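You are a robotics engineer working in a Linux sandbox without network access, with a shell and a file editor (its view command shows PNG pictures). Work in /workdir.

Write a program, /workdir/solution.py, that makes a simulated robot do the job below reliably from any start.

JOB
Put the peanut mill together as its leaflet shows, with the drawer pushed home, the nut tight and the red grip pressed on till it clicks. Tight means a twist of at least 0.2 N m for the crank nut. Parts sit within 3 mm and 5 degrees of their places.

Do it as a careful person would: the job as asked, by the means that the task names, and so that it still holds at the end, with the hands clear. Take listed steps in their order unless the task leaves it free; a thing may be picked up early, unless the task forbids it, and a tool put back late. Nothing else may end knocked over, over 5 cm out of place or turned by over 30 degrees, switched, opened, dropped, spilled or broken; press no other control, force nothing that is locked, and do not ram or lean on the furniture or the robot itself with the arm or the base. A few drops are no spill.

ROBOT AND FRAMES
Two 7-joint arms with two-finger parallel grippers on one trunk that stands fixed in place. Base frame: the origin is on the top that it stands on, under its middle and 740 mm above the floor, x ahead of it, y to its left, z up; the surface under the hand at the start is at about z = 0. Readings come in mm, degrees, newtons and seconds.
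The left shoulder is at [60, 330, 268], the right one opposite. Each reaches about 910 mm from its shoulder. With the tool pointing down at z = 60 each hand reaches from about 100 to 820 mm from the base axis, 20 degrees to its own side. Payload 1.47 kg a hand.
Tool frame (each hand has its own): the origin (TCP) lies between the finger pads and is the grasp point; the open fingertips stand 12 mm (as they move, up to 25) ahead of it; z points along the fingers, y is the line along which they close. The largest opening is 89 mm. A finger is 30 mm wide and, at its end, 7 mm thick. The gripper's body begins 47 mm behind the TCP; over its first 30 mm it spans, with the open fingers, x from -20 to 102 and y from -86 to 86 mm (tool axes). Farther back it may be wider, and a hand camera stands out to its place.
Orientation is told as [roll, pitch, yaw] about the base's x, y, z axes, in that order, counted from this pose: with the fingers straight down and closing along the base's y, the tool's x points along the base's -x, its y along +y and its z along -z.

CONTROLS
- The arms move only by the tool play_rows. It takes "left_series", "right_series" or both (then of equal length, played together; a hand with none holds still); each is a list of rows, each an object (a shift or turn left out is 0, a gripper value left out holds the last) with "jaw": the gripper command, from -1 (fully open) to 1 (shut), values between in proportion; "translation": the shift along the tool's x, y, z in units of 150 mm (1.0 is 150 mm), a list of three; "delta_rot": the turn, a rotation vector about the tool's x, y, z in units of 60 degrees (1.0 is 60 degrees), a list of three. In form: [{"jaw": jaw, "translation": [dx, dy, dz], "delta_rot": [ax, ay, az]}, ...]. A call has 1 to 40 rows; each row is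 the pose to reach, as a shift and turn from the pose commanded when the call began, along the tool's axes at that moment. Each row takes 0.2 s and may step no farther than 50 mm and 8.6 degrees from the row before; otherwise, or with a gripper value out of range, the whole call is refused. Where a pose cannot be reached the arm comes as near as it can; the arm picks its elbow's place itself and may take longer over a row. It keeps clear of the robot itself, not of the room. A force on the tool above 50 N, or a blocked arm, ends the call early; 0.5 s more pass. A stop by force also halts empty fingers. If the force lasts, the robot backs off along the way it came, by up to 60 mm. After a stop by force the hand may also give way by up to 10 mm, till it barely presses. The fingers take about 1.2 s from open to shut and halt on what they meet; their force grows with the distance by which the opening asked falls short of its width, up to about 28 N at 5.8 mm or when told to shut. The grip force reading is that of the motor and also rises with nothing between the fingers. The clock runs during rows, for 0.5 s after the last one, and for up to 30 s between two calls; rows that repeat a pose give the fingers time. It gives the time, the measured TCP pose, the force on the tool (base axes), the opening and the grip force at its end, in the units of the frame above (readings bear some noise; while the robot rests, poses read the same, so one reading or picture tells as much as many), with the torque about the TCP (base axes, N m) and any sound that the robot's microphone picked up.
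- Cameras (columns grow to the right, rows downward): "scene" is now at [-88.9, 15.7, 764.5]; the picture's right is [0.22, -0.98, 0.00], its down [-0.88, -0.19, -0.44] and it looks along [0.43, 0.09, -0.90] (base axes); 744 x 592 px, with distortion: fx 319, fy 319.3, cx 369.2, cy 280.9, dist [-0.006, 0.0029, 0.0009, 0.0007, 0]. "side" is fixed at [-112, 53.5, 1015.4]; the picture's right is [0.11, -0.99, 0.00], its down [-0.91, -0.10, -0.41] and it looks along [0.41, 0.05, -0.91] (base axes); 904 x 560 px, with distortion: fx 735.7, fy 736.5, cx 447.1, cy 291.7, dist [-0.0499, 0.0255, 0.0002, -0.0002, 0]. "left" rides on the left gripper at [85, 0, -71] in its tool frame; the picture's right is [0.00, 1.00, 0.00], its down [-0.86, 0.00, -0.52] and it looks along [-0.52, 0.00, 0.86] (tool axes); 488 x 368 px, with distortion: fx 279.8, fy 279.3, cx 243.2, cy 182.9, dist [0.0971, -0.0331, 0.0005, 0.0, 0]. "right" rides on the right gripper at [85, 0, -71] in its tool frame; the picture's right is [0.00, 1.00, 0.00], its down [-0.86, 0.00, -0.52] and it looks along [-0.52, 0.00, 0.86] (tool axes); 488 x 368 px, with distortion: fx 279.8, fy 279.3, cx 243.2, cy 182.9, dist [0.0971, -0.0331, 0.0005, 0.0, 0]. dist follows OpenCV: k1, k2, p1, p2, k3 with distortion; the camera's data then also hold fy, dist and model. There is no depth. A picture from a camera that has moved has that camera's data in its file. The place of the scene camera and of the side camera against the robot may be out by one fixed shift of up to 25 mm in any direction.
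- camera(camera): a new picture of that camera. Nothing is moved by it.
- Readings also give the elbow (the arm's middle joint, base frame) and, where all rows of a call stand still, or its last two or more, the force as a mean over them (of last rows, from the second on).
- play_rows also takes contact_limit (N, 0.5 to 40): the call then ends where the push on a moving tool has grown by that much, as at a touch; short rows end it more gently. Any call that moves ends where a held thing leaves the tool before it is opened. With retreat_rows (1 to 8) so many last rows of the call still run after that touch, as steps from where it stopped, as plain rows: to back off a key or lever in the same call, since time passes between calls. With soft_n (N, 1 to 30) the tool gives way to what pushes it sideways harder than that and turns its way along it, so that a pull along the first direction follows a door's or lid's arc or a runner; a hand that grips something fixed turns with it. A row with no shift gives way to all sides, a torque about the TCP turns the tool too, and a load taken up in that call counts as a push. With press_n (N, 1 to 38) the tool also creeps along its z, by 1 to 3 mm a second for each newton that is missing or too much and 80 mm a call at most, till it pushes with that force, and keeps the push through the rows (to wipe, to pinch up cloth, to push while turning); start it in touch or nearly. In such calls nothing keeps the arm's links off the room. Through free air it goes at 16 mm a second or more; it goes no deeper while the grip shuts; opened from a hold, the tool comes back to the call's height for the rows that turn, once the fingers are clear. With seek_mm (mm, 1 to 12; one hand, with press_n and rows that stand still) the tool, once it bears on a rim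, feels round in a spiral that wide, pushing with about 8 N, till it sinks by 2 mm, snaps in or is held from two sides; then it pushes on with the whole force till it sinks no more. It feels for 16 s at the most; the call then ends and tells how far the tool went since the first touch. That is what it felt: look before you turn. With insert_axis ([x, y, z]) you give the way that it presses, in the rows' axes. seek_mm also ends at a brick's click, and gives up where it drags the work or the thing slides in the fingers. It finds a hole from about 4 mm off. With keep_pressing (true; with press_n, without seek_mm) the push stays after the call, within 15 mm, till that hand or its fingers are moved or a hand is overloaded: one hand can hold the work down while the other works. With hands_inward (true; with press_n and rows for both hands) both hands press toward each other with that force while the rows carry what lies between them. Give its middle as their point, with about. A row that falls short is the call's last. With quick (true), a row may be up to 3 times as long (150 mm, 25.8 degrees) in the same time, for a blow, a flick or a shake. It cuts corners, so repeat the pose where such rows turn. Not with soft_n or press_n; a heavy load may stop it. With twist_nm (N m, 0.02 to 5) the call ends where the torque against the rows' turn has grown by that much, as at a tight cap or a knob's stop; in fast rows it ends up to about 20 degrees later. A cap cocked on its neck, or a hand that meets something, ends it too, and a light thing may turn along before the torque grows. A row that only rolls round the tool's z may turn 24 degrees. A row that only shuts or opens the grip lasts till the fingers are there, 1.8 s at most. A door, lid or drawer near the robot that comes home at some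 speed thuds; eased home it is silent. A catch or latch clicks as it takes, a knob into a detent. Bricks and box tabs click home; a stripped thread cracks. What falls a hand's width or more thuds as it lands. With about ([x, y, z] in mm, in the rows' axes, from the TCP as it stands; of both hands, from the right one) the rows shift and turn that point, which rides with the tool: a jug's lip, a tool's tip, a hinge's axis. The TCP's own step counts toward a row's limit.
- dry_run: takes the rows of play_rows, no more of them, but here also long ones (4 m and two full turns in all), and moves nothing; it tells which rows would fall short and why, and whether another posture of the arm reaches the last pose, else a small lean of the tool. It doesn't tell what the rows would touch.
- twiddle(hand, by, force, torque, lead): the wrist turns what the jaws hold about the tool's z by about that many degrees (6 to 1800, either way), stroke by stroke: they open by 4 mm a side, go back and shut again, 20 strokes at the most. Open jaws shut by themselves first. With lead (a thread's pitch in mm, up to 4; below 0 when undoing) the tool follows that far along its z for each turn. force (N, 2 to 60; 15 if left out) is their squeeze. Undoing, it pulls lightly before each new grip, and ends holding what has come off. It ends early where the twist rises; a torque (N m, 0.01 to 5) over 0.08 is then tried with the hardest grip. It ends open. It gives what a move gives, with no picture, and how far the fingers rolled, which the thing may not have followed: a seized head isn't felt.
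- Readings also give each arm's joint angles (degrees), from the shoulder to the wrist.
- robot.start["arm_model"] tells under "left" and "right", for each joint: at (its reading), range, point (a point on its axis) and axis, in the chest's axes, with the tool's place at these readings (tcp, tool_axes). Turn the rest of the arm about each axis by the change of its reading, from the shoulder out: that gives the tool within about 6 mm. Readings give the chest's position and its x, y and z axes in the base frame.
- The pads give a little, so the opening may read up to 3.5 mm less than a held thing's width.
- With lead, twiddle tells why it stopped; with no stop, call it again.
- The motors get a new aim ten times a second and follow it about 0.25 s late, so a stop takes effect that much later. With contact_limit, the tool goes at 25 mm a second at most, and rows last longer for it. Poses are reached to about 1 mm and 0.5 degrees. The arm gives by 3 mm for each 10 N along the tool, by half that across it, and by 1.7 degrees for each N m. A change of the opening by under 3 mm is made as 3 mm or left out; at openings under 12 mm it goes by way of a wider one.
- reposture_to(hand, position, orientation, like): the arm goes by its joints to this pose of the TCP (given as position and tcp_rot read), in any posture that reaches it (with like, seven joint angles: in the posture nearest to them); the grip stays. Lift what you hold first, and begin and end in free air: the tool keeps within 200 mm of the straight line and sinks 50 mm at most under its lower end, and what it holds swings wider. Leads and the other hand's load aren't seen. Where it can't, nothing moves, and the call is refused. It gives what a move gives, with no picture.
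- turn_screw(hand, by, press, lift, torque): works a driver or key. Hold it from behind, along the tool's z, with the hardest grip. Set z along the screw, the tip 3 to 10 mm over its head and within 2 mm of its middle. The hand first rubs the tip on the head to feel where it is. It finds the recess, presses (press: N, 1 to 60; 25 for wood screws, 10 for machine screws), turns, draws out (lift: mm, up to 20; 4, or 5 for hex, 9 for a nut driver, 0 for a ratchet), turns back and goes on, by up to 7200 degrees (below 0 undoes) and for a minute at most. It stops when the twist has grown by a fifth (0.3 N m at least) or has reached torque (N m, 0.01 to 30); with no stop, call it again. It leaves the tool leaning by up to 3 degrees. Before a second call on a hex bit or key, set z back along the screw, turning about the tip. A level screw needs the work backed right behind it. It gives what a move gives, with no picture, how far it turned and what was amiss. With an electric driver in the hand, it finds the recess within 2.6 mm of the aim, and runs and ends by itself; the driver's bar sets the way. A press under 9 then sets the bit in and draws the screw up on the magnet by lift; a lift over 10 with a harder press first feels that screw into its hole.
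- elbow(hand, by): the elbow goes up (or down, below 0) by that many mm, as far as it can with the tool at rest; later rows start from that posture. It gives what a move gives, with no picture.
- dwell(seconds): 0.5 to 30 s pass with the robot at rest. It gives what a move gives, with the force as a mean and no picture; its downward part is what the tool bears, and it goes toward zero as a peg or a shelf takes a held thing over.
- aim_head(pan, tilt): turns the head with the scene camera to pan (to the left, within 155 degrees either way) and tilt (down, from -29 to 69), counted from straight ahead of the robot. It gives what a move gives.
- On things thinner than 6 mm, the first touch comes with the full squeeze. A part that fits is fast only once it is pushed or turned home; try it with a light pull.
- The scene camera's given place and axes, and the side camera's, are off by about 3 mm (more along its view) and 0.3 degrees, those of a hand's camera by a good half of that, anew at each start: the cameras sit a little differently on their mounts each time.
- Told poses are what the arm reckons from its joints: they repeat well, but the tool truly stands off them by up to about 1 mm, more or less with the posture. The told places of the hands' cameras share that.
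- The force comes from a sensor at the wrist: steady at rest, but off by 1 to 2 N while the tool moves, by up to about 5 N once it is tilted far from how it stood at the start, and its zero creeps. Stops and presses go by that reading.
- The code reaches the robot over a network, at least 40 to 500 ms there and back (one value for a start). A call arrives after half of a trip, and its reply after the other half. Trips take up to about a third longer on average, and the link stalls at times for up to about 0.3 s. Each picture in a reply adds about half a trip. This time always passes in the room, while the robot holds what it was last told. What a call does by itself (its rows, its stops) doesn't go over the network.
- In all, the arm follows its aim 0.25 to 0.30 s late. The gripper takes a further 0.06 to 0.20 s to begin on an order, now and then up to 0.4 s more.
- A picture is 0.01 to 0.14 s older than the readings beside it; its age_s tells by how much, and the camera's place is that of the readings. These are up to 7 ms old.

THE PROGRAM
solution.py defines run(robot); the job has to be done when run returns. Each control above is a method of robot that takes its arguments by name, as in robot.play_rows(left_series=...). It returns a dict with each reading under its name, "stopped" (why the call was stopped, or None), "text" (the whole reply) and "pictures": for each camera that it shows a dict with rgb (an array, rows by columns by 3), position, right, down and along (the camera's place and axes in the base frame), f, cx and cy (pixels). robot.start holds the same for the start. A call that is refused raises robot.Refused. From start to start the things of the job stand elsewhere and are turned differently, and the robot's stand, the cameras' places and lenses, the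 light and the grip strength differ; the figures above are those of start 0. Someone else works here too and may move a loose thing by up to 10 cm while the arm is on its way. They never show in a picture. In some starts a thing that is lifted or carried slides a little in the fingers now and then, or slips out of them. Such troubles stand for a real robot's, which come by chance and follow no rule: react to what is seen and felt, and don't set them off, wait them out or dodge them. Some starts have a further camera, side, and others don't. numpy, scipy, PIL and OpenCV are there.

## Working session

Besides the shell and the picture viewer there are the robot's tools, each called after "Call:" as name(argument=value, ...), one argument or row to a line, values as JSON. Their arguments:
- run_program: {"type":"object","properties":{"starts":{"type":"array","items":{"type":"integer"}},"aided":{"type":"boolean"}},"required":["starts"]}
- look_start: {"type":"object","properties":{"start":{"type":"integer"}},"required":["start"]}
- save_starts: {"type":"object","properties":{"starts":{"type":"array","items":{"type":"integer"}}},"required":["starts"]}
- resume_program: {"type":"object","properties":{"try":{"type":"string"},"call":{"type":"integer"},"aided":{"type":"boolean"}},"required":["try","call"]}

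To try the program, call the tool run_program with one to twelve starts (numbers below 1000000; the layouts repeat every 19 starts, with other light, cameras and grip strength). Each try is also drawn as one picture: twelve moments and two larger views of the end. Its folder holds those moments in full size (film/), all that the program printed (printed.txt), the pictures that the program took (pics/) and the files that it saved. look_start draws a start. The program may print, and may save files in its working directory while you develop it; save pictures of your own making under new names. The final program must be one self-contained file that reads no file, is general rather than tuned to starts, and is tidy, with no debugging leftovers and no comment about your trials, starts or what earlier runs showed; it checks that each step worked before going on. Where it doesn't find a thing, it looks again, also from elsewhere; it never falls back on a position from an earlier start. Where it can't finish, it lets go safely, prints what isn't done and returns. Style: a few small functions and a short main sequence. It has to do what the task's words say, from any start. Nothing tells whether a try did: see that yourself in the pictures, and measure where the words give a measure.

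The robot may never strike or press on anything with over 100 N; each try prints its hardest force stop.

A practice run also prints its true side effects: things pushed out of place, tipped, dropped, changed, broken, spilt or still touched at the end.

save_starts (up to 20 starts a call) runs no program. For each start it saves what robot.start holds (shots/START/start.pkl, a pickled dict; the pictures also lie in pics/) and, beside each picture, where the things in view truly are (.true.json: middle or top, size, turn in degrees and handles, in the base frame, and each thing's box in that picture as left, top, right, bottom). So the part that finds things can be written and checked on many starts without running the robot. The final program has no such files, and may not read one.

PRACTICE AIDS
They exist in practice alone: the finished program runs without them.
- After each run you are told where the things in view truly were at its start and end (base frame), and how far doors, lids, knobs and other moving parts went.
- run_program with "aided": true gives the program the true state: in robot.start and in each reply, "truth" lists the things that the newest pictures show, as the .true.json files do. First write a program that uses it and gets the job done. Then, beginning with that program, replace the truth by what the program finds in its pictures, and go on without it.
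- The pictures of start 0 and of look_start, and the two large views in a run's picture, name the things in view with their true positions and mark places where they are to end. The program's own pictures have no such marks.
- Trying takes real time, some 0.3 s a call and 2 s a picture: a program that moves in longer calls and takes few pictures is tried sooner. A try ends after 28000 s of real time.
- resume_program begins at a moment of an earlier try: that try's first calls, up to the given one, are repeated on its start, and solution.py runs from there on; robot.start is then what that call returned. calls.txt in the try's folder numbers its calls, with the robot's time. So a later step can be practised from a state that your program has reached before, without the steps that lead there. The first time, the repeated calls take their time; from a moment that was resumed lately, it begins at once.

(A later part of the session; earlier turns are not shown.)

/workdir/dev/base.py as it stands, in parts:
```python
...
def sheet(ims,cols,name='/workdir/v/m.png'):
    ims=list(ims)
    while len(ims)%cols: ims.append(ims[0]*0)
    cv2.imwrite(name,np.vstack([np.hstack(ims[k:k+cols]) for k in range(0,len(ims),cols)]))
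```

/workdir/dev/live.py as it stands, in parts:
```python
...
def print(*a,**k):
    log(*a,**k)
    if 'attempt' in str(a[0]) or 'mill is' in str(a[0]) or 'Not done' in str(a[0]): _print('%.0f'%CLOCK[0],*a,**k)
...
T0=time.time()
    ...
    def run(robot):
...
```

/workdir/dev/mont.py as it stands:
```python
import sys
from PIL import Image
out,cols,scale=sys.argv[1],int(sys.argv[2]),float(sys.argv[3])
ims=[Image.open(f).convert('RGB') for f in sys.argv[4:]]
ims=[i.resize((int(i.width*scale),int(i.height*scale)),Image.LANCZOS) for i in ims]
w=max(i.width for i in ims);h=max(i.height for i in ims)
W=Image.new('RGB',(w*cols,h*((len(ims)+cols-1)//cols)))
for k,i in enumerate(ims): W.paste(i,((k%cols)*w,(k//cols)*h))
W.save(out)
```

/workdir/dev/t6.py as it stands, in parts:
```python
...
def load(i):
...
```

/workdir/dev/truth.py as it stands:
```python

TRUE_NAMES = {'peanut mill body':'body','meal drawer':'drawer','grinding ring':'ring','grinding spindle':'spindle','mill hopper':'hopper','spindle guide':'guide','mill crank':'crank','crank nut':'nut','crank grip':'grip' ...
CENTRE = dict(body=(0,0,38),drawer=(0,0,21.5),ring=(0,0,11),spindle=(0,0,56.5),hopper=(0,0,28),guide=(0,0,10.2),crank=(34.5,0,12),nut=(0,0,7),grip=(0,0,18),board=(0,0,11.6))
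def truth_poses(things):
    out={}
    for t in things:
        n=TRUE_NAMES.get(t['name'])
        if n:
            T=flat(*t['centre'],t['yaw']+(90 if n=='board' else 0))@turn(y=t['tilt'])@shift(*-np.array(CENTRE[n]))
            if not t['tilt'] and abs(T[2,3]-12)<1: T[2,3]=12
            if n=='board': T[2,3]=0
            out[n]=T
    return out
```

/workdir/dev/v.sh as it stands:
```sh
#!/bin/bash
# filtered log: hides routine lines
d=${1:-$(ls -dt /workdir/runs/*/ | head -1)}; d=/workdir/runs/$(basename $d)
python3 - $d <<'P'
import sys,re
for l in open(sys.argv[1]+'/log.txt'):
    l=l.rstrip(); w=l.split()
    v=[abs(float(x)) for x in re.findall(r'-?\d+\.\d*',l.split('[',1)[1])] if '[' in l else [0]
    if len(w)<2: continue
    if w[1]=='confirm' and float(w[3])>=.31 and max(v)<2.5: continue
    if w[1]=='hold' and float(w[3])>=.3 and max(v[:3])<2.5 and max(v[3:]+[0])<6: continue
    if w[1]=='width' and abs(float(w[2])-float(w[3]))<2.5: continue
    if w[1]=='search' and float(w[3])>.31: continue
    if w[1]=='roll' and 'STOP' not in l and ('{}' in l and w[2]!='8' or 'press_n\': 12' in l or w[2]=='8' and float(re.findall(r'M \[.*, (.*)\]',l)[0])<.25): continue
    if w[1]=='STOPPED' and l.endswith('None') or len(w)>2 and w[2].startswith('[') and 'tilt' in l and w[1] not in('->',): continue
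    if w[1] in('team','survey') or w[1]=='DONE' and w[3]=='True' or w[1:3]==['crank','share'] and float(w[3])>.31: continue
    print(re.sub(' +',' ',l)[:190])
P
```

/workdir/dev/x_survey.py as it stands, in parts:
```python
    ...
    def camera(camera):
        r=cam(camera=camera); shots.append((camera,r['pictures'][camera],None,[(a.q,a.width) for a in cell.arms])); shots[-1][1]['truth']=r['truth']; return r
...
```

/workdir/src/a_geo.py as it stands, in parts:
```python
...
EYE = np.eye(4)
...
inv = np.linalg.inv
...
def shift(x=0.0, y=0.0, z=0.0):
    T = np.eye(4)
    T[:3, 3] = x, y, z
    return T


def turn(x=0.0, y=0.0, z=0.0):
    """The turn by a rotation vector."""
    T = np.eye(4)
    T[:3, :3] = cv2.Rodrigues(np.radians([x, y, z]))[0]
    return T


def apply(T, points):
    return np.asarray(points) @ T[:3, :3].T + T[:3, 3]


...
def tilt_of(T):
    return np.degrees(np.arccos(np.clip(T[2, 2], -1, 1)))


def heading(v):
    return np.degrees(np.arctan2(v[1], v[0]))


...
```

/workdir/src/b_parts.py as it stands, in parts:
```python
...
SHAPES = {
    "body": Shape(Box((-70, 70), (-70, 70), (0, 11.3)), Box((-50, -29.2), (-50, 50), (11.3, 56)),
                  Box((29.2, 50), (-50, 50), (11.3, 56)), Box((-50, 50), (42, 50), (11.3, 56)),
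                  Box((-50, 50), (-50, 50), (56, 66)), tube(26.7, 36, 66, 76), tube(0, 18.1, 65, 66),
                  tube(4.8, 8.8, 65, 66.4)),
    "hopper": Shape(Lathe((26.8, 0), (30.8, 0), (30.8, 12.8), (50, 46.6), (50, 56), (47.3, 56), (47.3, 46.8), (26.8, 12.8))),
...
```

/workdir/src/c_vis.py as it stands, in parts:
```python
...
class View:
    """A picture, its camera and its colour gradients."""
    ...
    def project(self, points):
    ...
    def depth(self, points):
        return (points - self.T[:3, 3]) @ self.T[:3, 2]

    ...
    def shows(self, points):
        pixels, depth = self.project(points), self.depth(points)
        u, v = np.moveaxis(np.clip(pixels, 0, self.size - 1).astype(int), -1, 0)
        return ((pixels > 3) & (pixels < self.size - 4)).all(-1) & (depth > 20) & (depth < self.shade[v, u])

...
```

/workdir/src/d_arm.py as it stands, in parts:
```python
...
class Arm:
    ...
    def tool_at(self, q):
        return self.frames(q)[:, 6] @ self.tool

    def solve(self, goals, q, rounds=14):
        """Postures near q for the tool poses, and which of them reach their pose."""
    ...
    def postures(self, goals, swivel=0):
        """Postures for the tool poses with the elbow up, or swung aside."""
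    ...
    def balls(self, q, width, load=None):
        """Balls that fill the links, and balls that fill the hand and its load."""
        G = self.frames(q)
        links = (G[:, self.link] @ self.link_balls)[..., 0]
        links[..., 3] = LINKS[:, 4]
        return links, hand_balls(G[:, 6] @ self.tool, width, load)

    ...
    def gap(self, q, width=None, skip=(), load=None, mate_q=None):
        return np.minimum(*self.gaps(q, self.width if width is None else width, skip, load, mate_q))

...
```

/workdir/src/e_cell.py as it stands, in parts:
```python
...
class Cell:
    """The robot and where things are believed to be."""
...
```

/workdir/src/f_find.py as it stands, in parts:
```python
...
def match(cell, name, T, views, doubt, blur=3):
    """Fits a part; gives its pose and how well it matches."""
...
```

View /workdir/v/m.jpg

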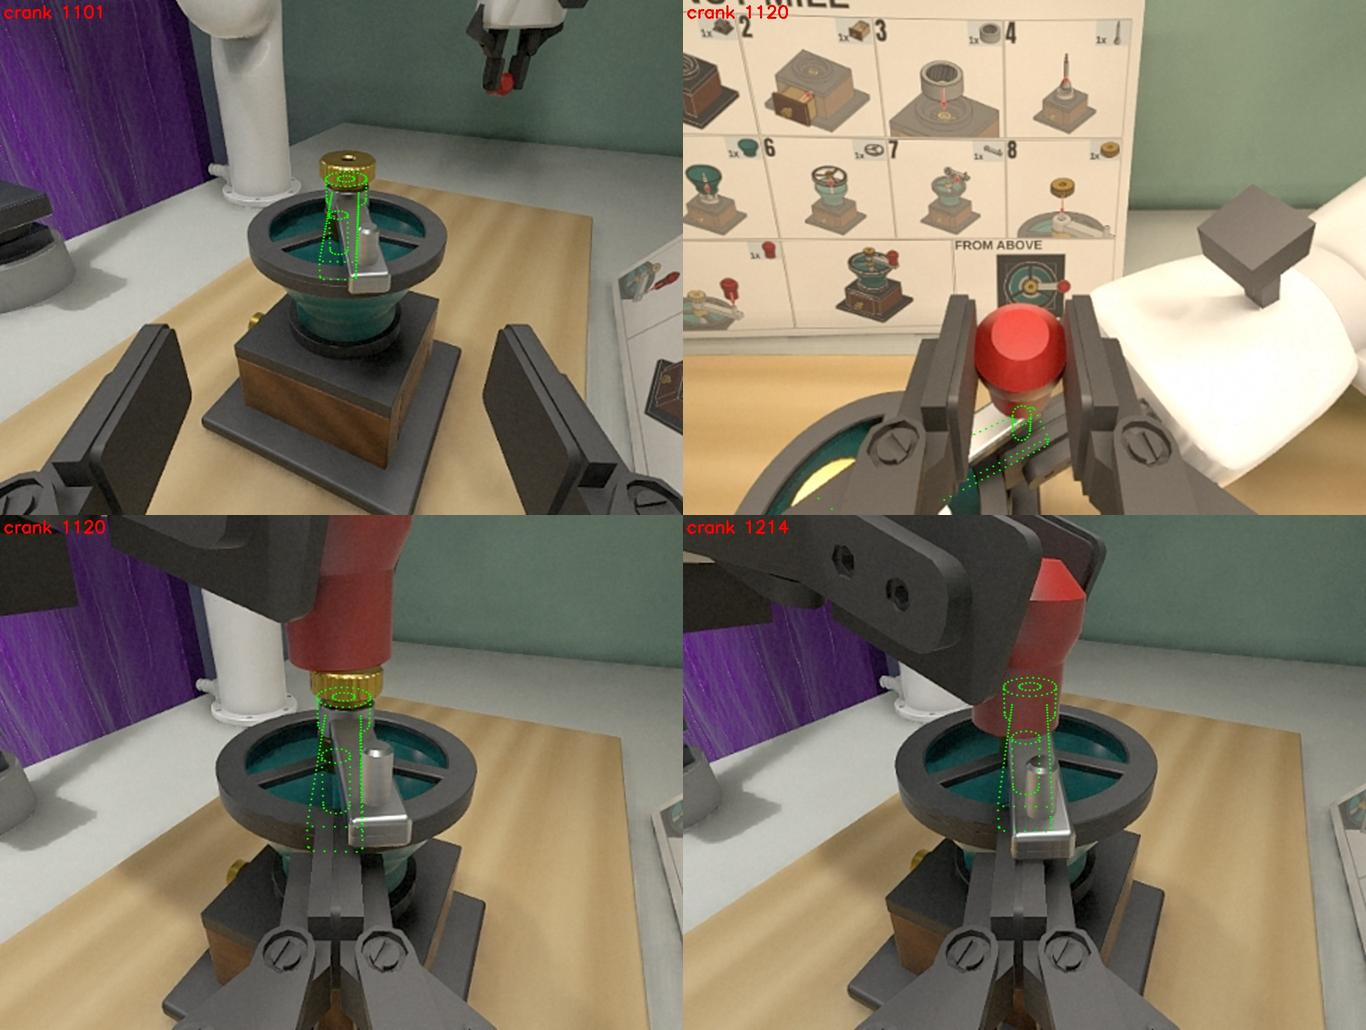

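```bash
cd /workdir/runs/036_start38/pics; ls *.json | tail -70 | tr '\n' ' '; cat 591_right.json | cut -c1-600
```

```text
446_left.json 449_left.json 460_left.json 461_scene.json 463_left.json 465_left.json 467_left.json 478_left.json 480_left.json 482_left.json 485_left.json 495_left.json 500_right.json 508_left.json 509_right.json 512_left.json 514_right.json 574_left.json 575_right.json 580_scene.json 584_left.json 586_left.json 591_right.json 599_left.json 608_left.json 613_left.json 621_left.json 624_left.json 633_left.json 641_right.json 649_left.json 650_right.json 653_left.json 654_right.json 660_left.json 661_right.json 667_left.json 668_right.json 674_left.json 675_right.json 682_left.json 683_right.json 689_left.json 690_right.json 696_left.json 697_right.json 703_left.json 704_right.json 710_left.json 711_right.json 717_left.json 718_right.json 724_left.json 725_right.json 733_left.json 744_left.json 746_left.json 752_right.json 759_left.json 767_right.json 770_right.json 776_right.json 778_right.json 784_right.json 786_right.json 792_right.json 794_right.json 800_right.json 802_right.json 803_scene.json {"position": [197.0, -119.6, 220.6], "right": [0.8663, -0.4996, -0.0014], "down": [-0.3983, -0.6921, 0.602], "along": [-0.3017, -0.5209, -0.7985], "f": 279.8, "cx": 243.2, "cy": 182.9, "fy": 279.3, "dist": [0.0971, -0.0331, 0.0005, 0.0, 0], "model": "radial", "age_s": 0.042}
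```

```bash
cd /workdir/runs/036_start38/pics; python ../../../dev/mont.py /workdir/v/m.jpg 3 1 584_left.png 586_left.png 591_right.png 599_left.png 608_left.png 613_left.png 621_left.png 624_left.png 633_left.png
```

```text
(no output)
```

View /workdir/v/m.jpg

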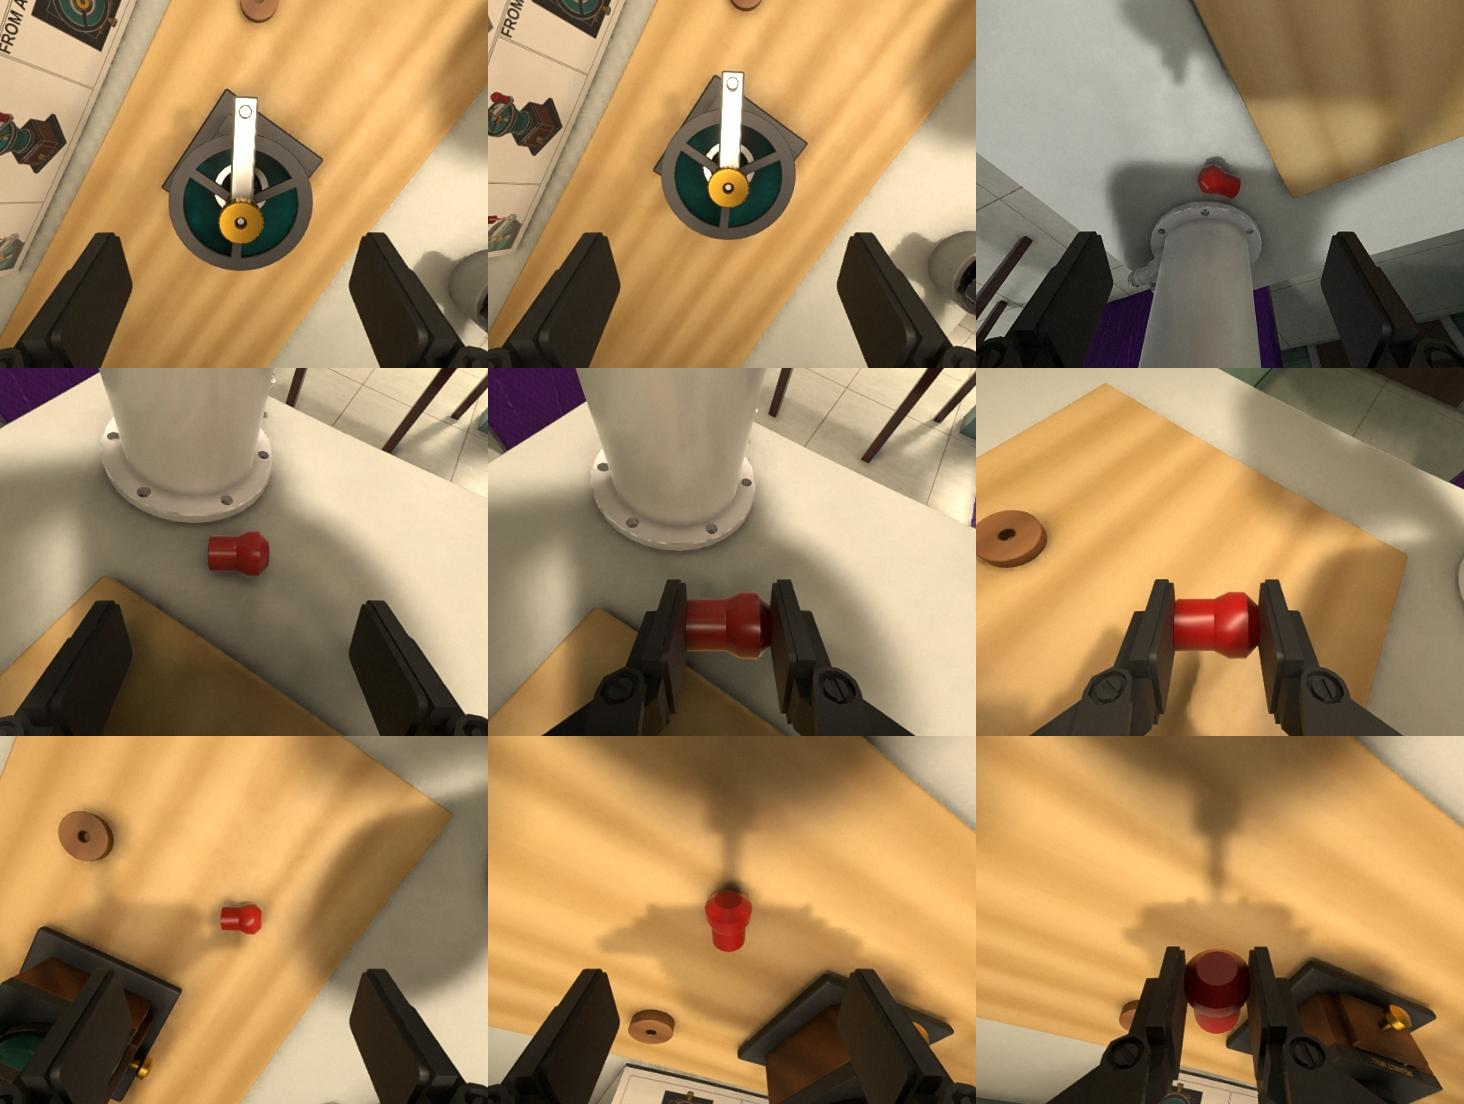

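```bash
cd /workdir; cat dev/base.py | head -60; cat dev/mock.py
```

```text
import sys,pickle,glob,time
exec(''.join(open(f).read() for f in sorted(glob.glob('/workdir/src/*.py'))))
exec(open('/workdir/dev/truth.py').read())
np.set_printoptions(precision=2,suppress=True,linewidth=170)
RUNS=(0,2,3,4,5,8,12,13,14,15,16,17)
def overlay(v,sh,T,size=380,color=(0,255,0)):
    P,D=sh.edges(apply(inv(T),v.T[:3,3])); uv=v.project(apply(T,P)); c=(uv.min(0)+uv.max(0))/2
    half=max((uv.max(0)-uv.min(0)).max()/2+6,20); S=size/(2*half)
    M=np.array([[S,0,-(c[0]-half)*S],[0,S,-(c[1]-half)*S]])
    im=cv2.warpAffine(v.rgb[:,:,::-1],M,(size,size),flags=cv2.INTER_CUBIC); im=(255*(im/255.)**0.7).astype(np.uint8)
    for p in uv@M[:,:2].T+M[:,2]: cv2.circle(im,(int(round(p[0]*8)),int(round(p[1]*8))),7,color,-1,cv2.LINE_AA,3)
    return im
def sheet(ims,cols,name='/workdir/v/m.png'):
    ims=list(ims)
    while len(ims)%cols: ims.append(ims[0]*0)
    cv2.imwrite(name,np.vstack([np.hstack(ims[k:k+cols]) for k in range(0,len(ims),cols)]))
"""kinematic mock: checks the planning on the layouts"""
import base,json,os,traceback
from base import *
class Rb:
    class Refused(Exception): pass
def layout(i):
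    st=pickle.load(open(f'/workdir/shots/{i}/start.pkl','rb')); TP={}
    for f in glob.glob(f'/workdir/shots/{i}/pics/*.true.json'): TP.update(truth_poses(json.load(open(f))['things']))
    for j in (i,i+19):
        if os.path.exists(f'/workdir/v/det{j}.pkl'):
            b,res=pickle.load(open(f'/workdir/v/det{j}.pkl','rb')); TP.setdefault('board',b)
            for n,r in res.items():
                if n=='stand' and r[1]>.28 or n!='stand' and (n not in TP or tilt_of(TP[n])>3): TP[n]=r[0]
    return st,TP
LOG=[]
def call(self,control,**k):
    self.cell.heard+='snap'; r={'stopped':None,'text':'click',self.side+'_moment':[0,0,0]}
    if control=='reposture_to': self.q=np.array(k['like'])
    if control=='play_rows':
        rows=k[self.side+'_series'] if len([x for x in k if 'series' in x])==1 else [{}]; T0=self.T
        if 'jaw' in rows[-1]:
            self.width=(1-rows[-1]['jaw'])/2*WIDEST
            if self.width<1: self.width=getattr(self,'expect',27.5)
        else:
            for row in rows[3::4]+rows[-1:]:
                G=T0@shift(*np.array(row.get('translation',[0,0,0]))*150)@turn(*np.array(row.get('delta_rot',[0,0,0]))*60)
                q,ok=self.solve(G[None],self.q[None],30); self.q=q[0]
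                if not ok[0] or abs(self.q[6])>175: LOG.append('SHORT(%s)'%self.q.round()); break
        self.twist=.35*(abs(rows[-1].get('delta_rot',[0,0,0])[2]*60-8)<.01)
        if k.get('twist_nm') and abs(rows[-1]['delta_rot'][2])>.7: r['stopped']='twist' if k.get('press_n') else None; r[self.side+'_moment']=[0,0,.3]
    self.T=self.tool_at(self.q)[0]
    return r
Arm.call=call; Arm.dry_run=lambda s,g,*a:LOG.append('[room%.0f]'%r) or '' if a[0]<99 and (r:=s.gaps(s.solve(g[None],s.q[None])[0],s.width)[1][0])<10 else ''; Cell.look=lambda c,a:None
base.match=lambda cell,name,T,views,doubt,blur=3:(T,.6)
base.check_hold=lambda *a:None
_take=base.clasp
def take(cell,name,arm,g,w,q):
    arm.expect=w; LOG.append('%s:%s%.0f/%.0f'%(name[:3],arm.side[0],tilt_of(cell.poses[name]@g@DOWN),tilt_of(g@DOWN))); _take(cell,name,arm,g,w,q); arm.expect=27.5
base.clasp=take
_sd=base.set_down
def sd(cell,arm,goals):
    n=arm.held[0]; _sd(cell,arm,goals); cell.poses[n]=shift(z=3)@cell.poses[n]; LOG.append('>(%.0f,%.0f)'%tuple(cell.poses[n][:2,3]))
base.set_down=sd
_lg=base.let_go
def lg(cell,arm):
    n=arm.held[0]; _lg(cell,arm)
    if n in SEATS and norm((cell.poses[n]-seat(cell,n,0))[:3,3])<12: cell.poses[n][2,3]=12+SEATS[n][1]
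base.let_go=lg
_p=base.push
base.push=lambda *a:_p(*a)+4
_rp=base.roomy_pose
def rp(c):
    T=_rp(c); m=inv(c.poses['body'])@T
    if not np.allclose(m,EYE): LOG.append('body+%.0fmm%.0f'%(norm(m[:3,3]),turn_of(m)[2]))
    return T
base.roomy_pose=rp
_t=base.team
def team(cell,yaws):
    p=_t(cell,yaws); LOG.append('team%s'%('%.0f%s'%(p[0],p[1].side[0]) if p else None)); return p
base.team=team
if __name__=='__main__':
  for i in map(int,sys.argv[1:]):
    st,TP=layout(i); rb=Rb(); rb.start=st; c=Cell(rb); c.board=TP.pop('board'); c.poses=TP; c.mill=['body']; LOG.clear(); t=time.time()
    for a in c.arms: a.line(shift(-20,0,235-a.T[2,3])@a.T)
    try:
        for n,f in list(STEPS.items())[1:]: check_mill(c); f(c,n); c.mill.append(n)
        point_crank(c,None)
        for a in c.arms: a.park()
    except Trouble as e: LOG.append('FAIL %s in %s'%(e,[f.name for f in traceback.extract_tb(e.__traceback__)][1:]))
    print(i,*LOG,round(time.time()-t),flush=True)
```

```bash
cd /workdir; cat >> dev/base.py <<'E'
def load_view(run,name,lens=EYE):
    import json
    from PIL import Image
    p=json.load(open(f'/workdir/runs/{run}/pics/{name}.json')); p['rgb']=np.array(Image.open(f'/workdir/runs/{run}/pics/{name}.png').convert('RGB'))
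    return View(p,lens)
def load_cell(run,tag,layout=None):
    class Rb:
        class Refused(Exception): pass
    layout=int(run.split('start')[1])%19 if layout is None else layout
    rb=Rb(); rb.start=pickle.load(open(f'/workdir/shots/{layout}/start.pkl','rb')); c=Cell(rb)
    c.poses,c.board,c.mill,st=pickle.load(open(sorted(glob.glob(f'/workdir/runs/{run}/s_{tag}*'))[0],'rb'))
    for a,x in zip(c.arms,st): a.lens,a.held,a.helping,a.grip=x
    return c
def pose(T): return '%s tilt %.1f yaw %.1f'%(T[:3,3].round(1),tilt_of(T),heading(T[:3,0]))
E
cd dev; cat > /tmp/a.py <<'E'
import sys; sys.path.insert(0,'/workdir/dev')
from base import *
R='036_start38'; c=load_cell(R,'nut')
print(pose(c.poses['body']))
for n in '584_left 621_left 624_left 633_left 641_right 650_right 725_right 744_left 770_right'.split():
    v=load_view(R,n,c.arms['right' in n].lens)
    out=[]
    for nm in('body','crank'):
        best=max((match(c,nm,shift(dx,dy)@c.poses[nm]@turn(z=a),[v],(3,3,.3,.1,.1,3)) for dx,dy,a in((0,0,0),(4,-3,3),(7,-6,6),(0,0,6))),key=lambda f:f[1]); out.append('%s %s %.2f'%(nm,pose(best[0]),best[1]))
    print(n,*out)
E
OMP_NUM_THREADS=1 python /tmp/a.py
```

```text
[361.7  30.6  11.8] tilt 0.5 yaw -95.4
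584_left body [361.9  30.2  11.8] tilt 0.5 yaw -95.2 0.51 crank [360.8  31.2 159. ] tilt 6.0 yaw -62.3 0.64
621_left body [368.5  25.7  11.8] tilt 0.5 yaw -89.0 0.39 crank [360.   29.5 159. ] tilt 6.0 yaw -60.0 0.00
624_left body [367.4  24.   11.8] tilt 0.5 yaw -92.0 0.22 crank [360.   29.5 159. ] tilt 6.0 yaw -60.0 0.00
633_left body [368.8  23.1  11.7] tilt 0.5 yaw -89.2 0.27 crank [360.   29.5 159. ] tilt 6.0 yaw -60.0 0.00
641_right body [367.9  24.9  11.4] tilt 0.4 yaw -88.7 0.55 crank [364.9  30.9 159. ] tilt 6.0 yaw -56.4 0.42
650_right body [368.4  23.7  11.7] tilt 0.4 yaw -88.2 0.18 crank [368.4  25.2 159. ] tilt 6.0 yaw -55.5 0.23
725_right body [368.2  24.5  11.6] tilt 0.4 yaw -88.4 0.21 crank [367.5  27.6 159.1] tilt 6.0 yaw -60.8 0.29
744_left body [366.8  24.8  11.8] tilt 0.5 yaw -88.4 0.45 crank [367.3  21.4 159. ] tilt 6.0 yaw -59.7 0.35
770_right body [367.9  22.3  11.8] tilt 0.5 yaw -87.5 0.44 crank [366.7  21.5 159. ] tilt 6.0 yaw -58.0 0.16
```

```bash
cd /workdir; cat > /tmp/a.py <<'E'
import sys; sys.path.insert(0,'/workdir/dev')
from base import *
R='036_start38'; c=load_cell(R,'nut'); c.mill.append('nut')
print({n:pose(T) for n,T in c.poses.items()})
L,Rt=c.arms; Rt.q=Rt.rest.copy()
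st=c.robot.start; cam=inv(L.T)@View(st['pictures']['left']).told
for n in '586_left 599_left 608_left 613_left 621_left 624_left 633_left'.split():
    v=load_view(R,n); T=v.told@inv(cam); print(n,T[:3,3].round(),'z',T[:3,2].round(2),'x',T[:3,0].round(2))
    for sw in(0,50,-50):
        q,ok=L.postures(T[None],sw); links,hand=L.balls(q,60)
        g=[(min(SHAPES[m].gap(apply(inv(c.poses[m]),b[None,:3]))[0] for m in c.mill)-b[3]) for b in np.vstack([links[0],hand[0]])]
        print('   ',sw,ok,q.round(),'%.0f'%min(g),np.argmin(g))
E
OMP_NUM_THREADS=1 python /tmp/a.py
```

```text
{'body': '[361.7  30.6  11.8] tilt 0.5 yaw -95.4', 'stand': '[ 435.2 -135.6   10.7] tilt 0.0 yaw -0.0', 'grip': '[ 129.2 -268.2   10.7] tilt 82.0 yaw 122.5', 'drawer': '[341.6  30.9  23.8] tilt 0.2 yaw -95.4', 'ring': '[361.8  30.   76.8] tilt 0.3 yaw 24.6', 'spindle': '[359.6  30.1  68.7] tilt 0.7 yaw 114.8', 'hopper': '[362.3  29.8  87.4] tilt 0.4 yaw -65.0', 'guide': '[360.7  29.6 137.3] tilt 0.5 yaw 25.8', 'crank': '[360.   29.5 159. ] tilt 6.0 yaw -60.0', 'nut': '[362.   29.4 170.8] tilt 0.1 yaw -0.0'}
586_left [356.  38. 280.] z [ 0.15 -0.27 -0.95] x [ 0.48 -0.82  0.31]
    0 [ True] [[ 42. -25.   0. 138.   7.  50. -22.]] 78 90
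    50 [ True] [[-15. -38.  47. 135.  42.  63. -48.]] 78 90
    -50 [ True] [[ 99. -38. -47. 136. -30.  56.   8.]] 78 90
599_left [ 179. -226.   59.] z [-0.79 -0.37 -0.49] x [-0.37 -0.35  0.86]
    0 [ True] [[  57.   42.    2.  100.   65.   70. -130.]] 39 16
    50 [ True] [[  18.   56.   50.  104.   27.   48. -110.]] 11 16
    -50 [ True] [[  93.   53.  -45.   99.   90.   95. -134.]] 45 16
608_left [ 169. -233.   78.] z [-0.79 -0.36 -0.5 ] x [-0.38 -0.36  0.86]
    0 [ True] [[  58.   40.    1.  100.   65.   70. -127.]] 57 16
    50 [ True] [[  19.   53.   50.  104.   29.   49. -109.]] 31 16
    -50 [ True] [[  94.   50.  -46.   99.   89.   95. -132.]] 64 16
613_left [ 281. -128.  103.] z [ 0.37 -0.78 -0.5 ] x [ 0.37 -0.37  0.85]
    0 [ True] [[ 67.  28.  -3. 153.  -2. -60.  12.]] 29 83
    50 [ True] [[ 20.  39.  48. 152.  12. -63. -22.]] 29 83
    -50 [ True] [[110.  42. -52. 152. -15. -64.  46.]] 29 83
621_left [ 286. -142.  185.] z [ 0.15 -0.27 -0.95] x [ 0.48 -0.82  0.31]
    0 [ True] [[ 65.   2.  -0. 128.  -2.  32.   6.]] 93 82
    50 [ True] [[ 15.   3.  50. 128.  -7.  32.  10.]] 93 82
    -50 [ True] [[114.   3. -50. 128.   3.  32.   3.]] 93 82
624_left [ 270. -150.  104.] z [ 0.11  0.06 -0.99] x [-0.86 -0.5  -0.13]
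    0 [ True] [[ 69.  20.  -0. 113. -10.  49. -75.]] 103 49
    50 [ True] [[ 25.  29.  50. 111. -36.  56. -57.]] 103 49
    -50 [ True] [[115.  29. -50. 112.  19.  51. -95.]] 103 49
633_left [ 272. -149.  114.] z [ 0.1   0.07 -0.99] x [-0.86 -0.49 -0.12]
    0 [ True] [[ 69.  19.  -0. 112.  -9.  51. -76.]] 104 49
    50 [ True] [[ 24.  28.  50. 110. -34.  58. -60.]] 104 49
    -50 [ True] [[114.  28. -51. 112.  18.  52. -95.]] 104 49
```

```bash
cd /workdir; cat > solution.py <<'E'
def run(robot):
    r = robot.camera(camera="scene")
    print([(t["name"], t["centre"], t["yaw"]) for t in r["truth"] if "body" in t["name"]], r["left_joint angles"])
E
```

```text
(no output)
```

Call:
resume_program(
  try="036_start38",
  call=563,
  aided=true,
)

```text
start 38: the program crashed; ended at 1041 s after 1 calls; force stops 0; side effects: mill grip is still touched; picture: runs/037_start38/film.png
truly, at the start (base frame, mm): peanut mill body middle [361.0, 30.0, 50.0], turned -95.0 degrees; meal drawer middle [214.0, 185.0, 34.0], turned -35.0 degrees; grinding ring middle [195.0, 42.0, 23.0], turned -170.0 degrees; grinding spindle middle [348.0, -94.0, 22.0], turned 63.0 degrees; mill hopper middle [403.0, 380.0, 40.0], turned 69.0 degrees; spindle guide middle [363.0, 199.0, 22.0], turned 23.0 degrees; mill crank middle [481.0, -209.0, 24.0], turned -44.0 degrees; crank nut middle [386.0, -248.0, 19.0], turned -175.0 degrees; crank grip middle [120.0, -254.0, 13.0], turned 63.0 degrees; peanut mill board middle [351.0, 65.0, 12.0], turned -91.0 degrees; lid finial middle [440.0, 117.0, 647.0], turned -90.0 degrees; new year tray board middle [560.0, -53.0, 626.0], turned -90.0 degrees; peanut mill leaflet middle [643.0, 82.0, 133.0], turned -90.0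 degrees
truly, at the end (base frame, mm): peanut mill body middle [361.0, 30.0, 50.0], turned -95.0 degrees; meal drawer middle [341.0, 31.0, 46.0], turned -95.0 degrees; grinding ring middle [362.0, 29.0, 89.0], turned -140.0 degrees; grinding spindle middle [362.0, 30.0, 126.0], turned -4.0 degrees; mill hopper middle [362.0, 30.0, 116.0], turned 12.0 degrees; spindle guide middle [362.0, 30.0, 147.0], turned 24.0 degrees; mill crank middle [378.0, 0.0, 171.0], turned -63.0 degrees; crank nut middle [362.0, 29.0, 179.0], turned -139.0 degrees; crank grip middle [155.0, -237.0, 60.0], turned 63.0 degrees; peanut mill board middle [351.0, 65.0, 12.0], turned -91.0 degrees
Traceback (most recent call last):
  File "solution.py", line 3, in run
    print([(t["name"], t["centre"], t["yaw"]) for t in r["truth"] if "body" in t["name"]], r["left_joint angles"])
                                                                                           ~^^^^^^^^^^^^^^^^^^^^^
KeyError: 'left_joint angles'
```

```bash
cd /workdir; cat > solution.py <<'E'
def run(robot):
    print(robot.start.get("left_joint angles"))
    robot.camera(camera="scene")
E
dev/v.sh 036_start55 | head -70; echo; dev/v.sh 036_start40 | head -50
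```

```text
111 brown [0.3 0.04 0.33 0.33]
111 TRUE body (373 19 12.0 t0 y115)
152 clasp body left tilt 1/0 [373.54 20.66 11.23] tilt 0.8 yaw 115.1
171 line left miss 7.0 [8.5 9.3 2.9] []
175 line left miss 6.4 [ 0.1 0.4 -0.1] []
178 confirm body 0.21 [ 1.8 -1.1 0. ]
178 look_round body
199 -> [356.01 22.34 12.48] tilt 0.1 yaw 35.8
240 brown [0.05 0.34 0.31 0.26]
254 clasp drawer right tilt 0/0 [238.44 207.68 10.97] tilt 0.3 yaw -166.5
278 hold drawer 0.54 278 [ 1. -0. 2.9] [-0. 4. -0.]
278 confirm body 0.21 [ 0.8 0.4 -0.1]
281 confirm body 0.20 [-0.4 -1.2 -0. ]
319 line left miss 5.9 [0.3 1.1 0.2] stopped
339 confirm drawer 0.27 [-1.7 -0.2 0. ]
339 TRUE body (356 21 12.0 t0 y126) drawer(2 -20 12.5 t0 y-0)
354 clasp ring left tilt 16/30 [ 134.06 -179.38 5.37] tilt 17.9 yaw 1.8
375 ring, attempt 1: the fingers missed the ring
400 confirm ring 0.03 [-2.6 -0.1 -0. ]
400 look_round ring
417 -> [ 97.28 -114.17 -1.33] tilt 0.1 yaw 0.0
417 clasp ring left tilt 0/0 [ 97.28 -114.17 -1.33] tilt 0.1 yaw 0.0
445 STOP left play_rows stopped in row 4 (left hand): the held thing left the tool; the commanded pose is now the measured one
447 ring, attempt 2: the ring slipped out
508 clasp ring left tilt 0/0 [ 99.15 -113.12 -0.63] tilt 0.2 yaw -0.0
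578 touch ring h 71.1 miss [-0.1 -0. 9.1] F [ 0. 0.2 -1.9]
586 touch ring h 67.9 miss [-0.8 0.4 5.9] F [-0.6 0.1 -2.2]
591 confirm ring 0.54 [ 1.2 -1. -3.3]
591 TRUE body (356 21 12.0 t0 y126) drawer(2 -20 12.5 t0 y-0) ring(-0 -0 66.0 t0 y-1)
602 clasp spindle right tilt 0/0 [ 375.75 -297.33 11.77] tilt 0.3 yaw -0.0
640 touch spindle h 56.6 miss [-0.7 -0.1 3.1] F [ 0.3 -0.4 -1.9]
646 TRUE body (356 21 12.0 t0 y126) drawer(2 -20 12.5 t0 y-0) ring(-0 -0 66.0 t0 y-1) spindle(1 0 57.5 t0 y-163)
654 clasp hopper left tilt 0/0 [294.99 371.04 10.95] tilt 0.3 yaw -0.8
707 touch hopper h 75.0 miss [-0.5 0.2 3. ] F [-0.1 0.3 0. ]
712 TRUE body (356 21 12.0 t0 y126) ring(-0 -0 66.0 t0 y-1) spindle(1 0 57.5 t0 y-163) hopper(1 -1 76.0 t0 y25)
719 clasp guide left tilt 0/0 [404.66 205.56 12.17] tilt 0.1 yaw 30.0
737 hold guide 0.55 737 [-0.1 0.1 -0.4] [-0. -1. 8.]
755 touch guide h 124.0 miss [0.4 0.1 3.2] F [-0.4 0. -0.2]
761 TRUE body (356 21 12.0 t0 y126) spindle(1 -1 57.5 t0 y-163) hopper(1 -1 76.0 t0 y25) guide(1 -1 124.8 t0 y120)
768 crank, attempt 1: no hand can take the crank
781 crank, attempt 2: no hand can take the crank
792 crank, attempt 3: no hand can take the crank
803 crank, attempt 4: no hand can take the crank
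814 crank, attempt 5: no hand can take the crank
826 crank, attempt 6: no hand can take the crank
826 DONE crank False real 1260
826 TRUE body (356 21 12.0 t0 y126) spindle(1 -1 57.5 t0 y-163) hopper(1 -1 76.0 t0 y25) guide(1 -1 124.8 t0 y120) crank(-65 124 0.0 t0 y176)
837 Not done: crank, nut, grip

95 brown [0.04 0.3 0.33 0.3 ]
95 search ring 0.11
95 TRUE body (378 -34 12.0 t0 y90)
132 clasp drawer right tilt 0/0 [227.91 148.79 11.68] tilt 0.3 yaw 125.4
160 confirm body 0.24 [ 1. -0.7 -0.4]
163 confirm body 0.29 [ 1.2 -0.6 -0.8]
191 line right miss 6.2 [ 1.4 -0.1 -0.1] stopped
215 confirm drawer 0.25 [-2.3 0.8 -0. ]
227 line right miss 6.7 [12. 0.4 -0.4] []
228 line right miss 6.4 [ 0.3 -0.2 -0.1] []
238 confirm drawer 0.29 [-1.9 0.7 -0.2]
238 TRUE body (378 -34 12.0 t0 y90) drawer(1 -20 12.5 t0 y0)
294 search ring 0.24
294 search grip 0.31
294 ring, attempt 1: the ring is nowhere to be seen
382 search ring 0.15
382 ring, attempt 2: the ring is nowhere to be seen
474 search ring 0.13
474 ring, attempt 3: the ring is nowhere to be seen
566 search ring 0.24
566 search grip 0.29
566 ring, attempt 4: the ring is nowhere to be seen
657 search ring 0.15
657 search grip 0.30
657 ring, attempt 5: the ring is nowhere to be seen
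748 search ring 0.22
748 search grip 0.29
748 ring, attempt 6: the ring is nowhere to be seen
748 DONE ring False real 1430
748 TRUE body (378 -34 12.0 t0 y90) drawer(1 -20 12.5 t0 y0) ring(-240 189 -2.0 t25 y-33)
786 Not done: ring, spindle, hopper, guide, crank, nut, grip
```

Call:
resume_program(
  try="036_start38",
  call=566,
  aided=true,
)

```text
start 38: the program ran to its end; ended at 1049 s after 1 calls; force stops 0; side effects: mill grip is still touched; picture: runs/038_start38/film.png
truly, at the start (base frame, mm): peanut mill body middle [361.0, 30.0, 50.0], turned -95.0 degrees; meal drawer middle [214.0, 185.0, 34.0], turned -35.0 degrees; grinding ring middle [195.0, 42.0, 23.0], turned -170.0 degrees; grinding spindle middle [348.0, -94.0, 22.0], turned 63.0 degrees; mill hopper middle [403.0, 380.0, 40.0], turned 69.0 degrees; spindle guide middle [363.0, 199.0, 22.0], turned 23.0 degrees; mill crank middle [481.0, -209.0, 24.0], turned -44.0 degrees; crank nut middle [386.0, -248.0, 19.0], turned -175.0 degrees; crank grip middle [120.0, -254.0, 13.0], turned 63.0 degrees; peanut mill board middle [351.0, 65.0, 12.0], turned -91.0 degrees; lid finial middle [440.0, 117.0, 647.0], turned -90.0 degrees; new year tray board middle [560.0, -53.0, 626.0], turned -90.0 degrees; peanut mill leaflet middle [643.0, 82.0, 133.0], turned -90.0 degrees
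truly, at the end (base frame, mm): peanut mill body middle [361.0, 30.0, 50.0], turned -95.0 degrees; grinding ring middle [362.0, 29.0, 89.0], turned -140.0 degrees; grinding spindle middle [362.0, 30.0, 126.0], turned -4.0 degrees; mill hopper middle [362.0, 30.0, 116.0], turned 12.0 degrees; spindle guide middle [362.0, 30.0, 147.0], turned 24.0 degrees; mill crank middle [378.0, 0.0, 171.0], turned -63.0 degrees; crank nut middle [362.0, 29.0, 179.0], turned -139.0 degrees; crank grip middle [286.0, -142.0, 86.0], turned 155.0 degrees; peanut mill board middle [351.0, 65.0, 12.0], turned -91.0 degrees; peanut mill leaflet middle [643.0, 82.0, 133.0], turned -90.0 degrees
[62.4, 27.6, 1.4, 153.0, -0.6, -60.6, 9.5]
```

```bash
cd /workdir; cat > /tmp/a.py <<'E'
import sys; sys.path.insert(0,'/workdir/dev')
from base import *
R='036_start38'; c=load_cell(R,'nut'); c.mill.append('nut')
L,Rt=c.arms; Rt.q=Rt.rest.copy()
q0=np.array([[62.4, 27.6, 1.4, 153.0, -0.6, -60.6, 9.5]]); T0=L.tool_at(q0)[0]
def show(tag,q,w):
    links,hand=L.balls(q,w); B=np.vstack([links[0],hand[0]])
    g=np.array([[SHAPES[m].gap(apply(inv(c.poses[m]),b[None,:3]))[0]-b[3] for m in c.mill] for b in B]); i,j=np.unravel_index(g.argmin(),g.shape)
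    print(tag,w,q.round(),'%.0f'%g.min(),i,c.mill[j],B[i].round())
for dz,back,w in((0,0,36),(-30,0,36),(-62,0,36),(-62,0,50),(-62,50,50),(-62,50,88.8)):
    q,ok=L.solve((shift(z=dz)@T0@shift(z=-back))[None],q0); show((dz,back),q,w)
q1=np.array([[65,2,0,128,-2,32,6.]])
for s in np.linspace(0,1,11): show('%.1f'%s,q+(q1-q)*s,88.8)
E
OMP_NUM_THREADS=1 python /tmp/a.py
```

```text
(0, 0) 36 [[ 62.  28.   1. 153.  -1. -61.  10.]] 31 22 guide [258. -32. 153.  35.]
(-30, 0) 36 [[ 62.  35.   1. 150.  -1. -65.   9.]] 31 19 body [277. -56. 105.  27.]
(-62, 0) 36 [[ 62.  42.   1. 147.  -1. -70.   9.]] 18 22 body [258. -32.  91.  35.]
(-62, 0) 50 [[ 62.  42.   1. 147.  -1. -70.   9.]] 18 22 body [258. -32.  91.  35.]
(-62, 50) 50 [[ 62.  36.   1. 157.  -1. -73.   9.]] 3 82 body [295. -21.  80.  10.]
(-62, 50) 88.8 [[ 62.  36.   1. 157.  -1. -73.   9.]] -8 81 body [305. -16.  78.  10.]
0.0 88.8 [[ 62.  36.   1. 157.  -1. -73.   9.]] -8 81 body [305. -16.  78.  10.]
0.1 88.8 [[ 63.  33.   1. 154.  -1. -63.   9.]] 1 82 body [317. -25.  83.  10.]
0.2 88.8 [[ 63.  29.   1. 151.  -1. -52.   9.]] 17 83 body [320. -35.  96.  10.]
0.3 88.8 [[ 63.  26.   1. 148.  -1. -42.   8.]] 35 83 body [327. -52. 105.  10.]
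0.4 88.8 [[ 63.  22.   1. 145.  -1. -31.   8.]] 42 83 guide [334. -67. 118.  10.]
0.5 88.8 [[ 64.  19.   1. 143.  -1. -21.   8.]] 47 83 guide [339. -79. 133.  10.]
0.6 88.8 [[ 64.  16.   1. 140.  -1. -10.   7.]] 56 83 guide [342. -88. 152.  10.]
0.7 88.8 [[ 64.  12.   0. 137.  -2.   0.   7.]] 63 83 crank [344. -94. 174.  10.]
0.8 88.8 [[ 64.   9.   0. 134.  -2.  11.   7.]] 68 82 crank [ 348. -100.  187.   10.]
0.9 88.8 [[ 65.   5.   0. 131.  -2.  21.   6.]] 80 82 crank [346. -97. 213.  10.]
1.0 88.8 [[ 65.   2.   0. 128.  -2.  32.   6.]] 89 82 crank [343. -89. 242.  10.]
```

```bash
cd /workdir; cat > /tmp/a.py <<'E'
import sys; sys.path.insert(0,'/workdir/dev')
from base import *
import os
R='036_start55'; c=load_cell(R,'guide')
print({n:pose(T) for n,T in c.poses.items()}, pose(c.board))
def near(R,P,n=6,lo=0,hi=999):
    out=[]
    for f in sorted(os.listdir(f'/workdir/runs/{R}/pics')):
        if f.endswith('.png') and ('left' in f or 'right' in f) and lo<=int(f[:3])<=hi:
            v=load_view(R,f[:-4]); p=v.project(np.array(P,float))
            if v.shows(np.array(P,float)) and (np.abs(p-v.size/2)<v.size/2-25).all():
                h=int(60*280/v.depth(np.array(P,float))); M=np.array([[150/h,0,150-p[0]*150/h],[0,150/h,150-p[1]*150/h]])
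                im=cv2.warpAffine(v.rgb[:,:,::-1],M,(300,300),flags=cv2.INTER_CUBIC); cv2.putText(im,f[:-4],(3,15),0,.5,(0,0,255),1); out.append(im)
    return out[:n]
sheet(near(R,(312,-134,15),2,300)+near(R,(134,-179,15),8,100)+near('036_start40',(192,-270,20),10),5,'/workdir/v/m.jpg')
E
OMP_NUM_THREADS=1 python /tmp/a.py
```

```text
{'body': '[355.7  22.9   9.7] tilt 0.3 yaw 125.9', 'drawer': '[371.2  34.1  24.6] tilt 0.2 yaw 125.6', 'crank': '[ 294.5 -104.9   10.9] tilt 0.1 yaw -57.8', 'stand': '[ 409.9 -148.2   11.1] tilt 0.0 yaw -0.0', 'grip': '[ 234.8 -160.6   22.2] tilt 82.0 yaw 84.3', 'nut': '[ 282.4 -291.    11.6] tilt 0.0 yaw 0.0', 'ring': '[356.   21.4  76.3] tilt 1.9 yaw -24.4', 'spindle': '[355.8  22.6  68.5] tilt 0.1 yaw 35.8', 'hopper': '[356.   22.6  86.1] tilt 0.3 yaw 35.4', 'guide': '[356.4  23.1 135.7] tilt 0.2 yaw 6.4'} [320.8  52.2  -0.3] tilt 0.0 yaw 0.0
```

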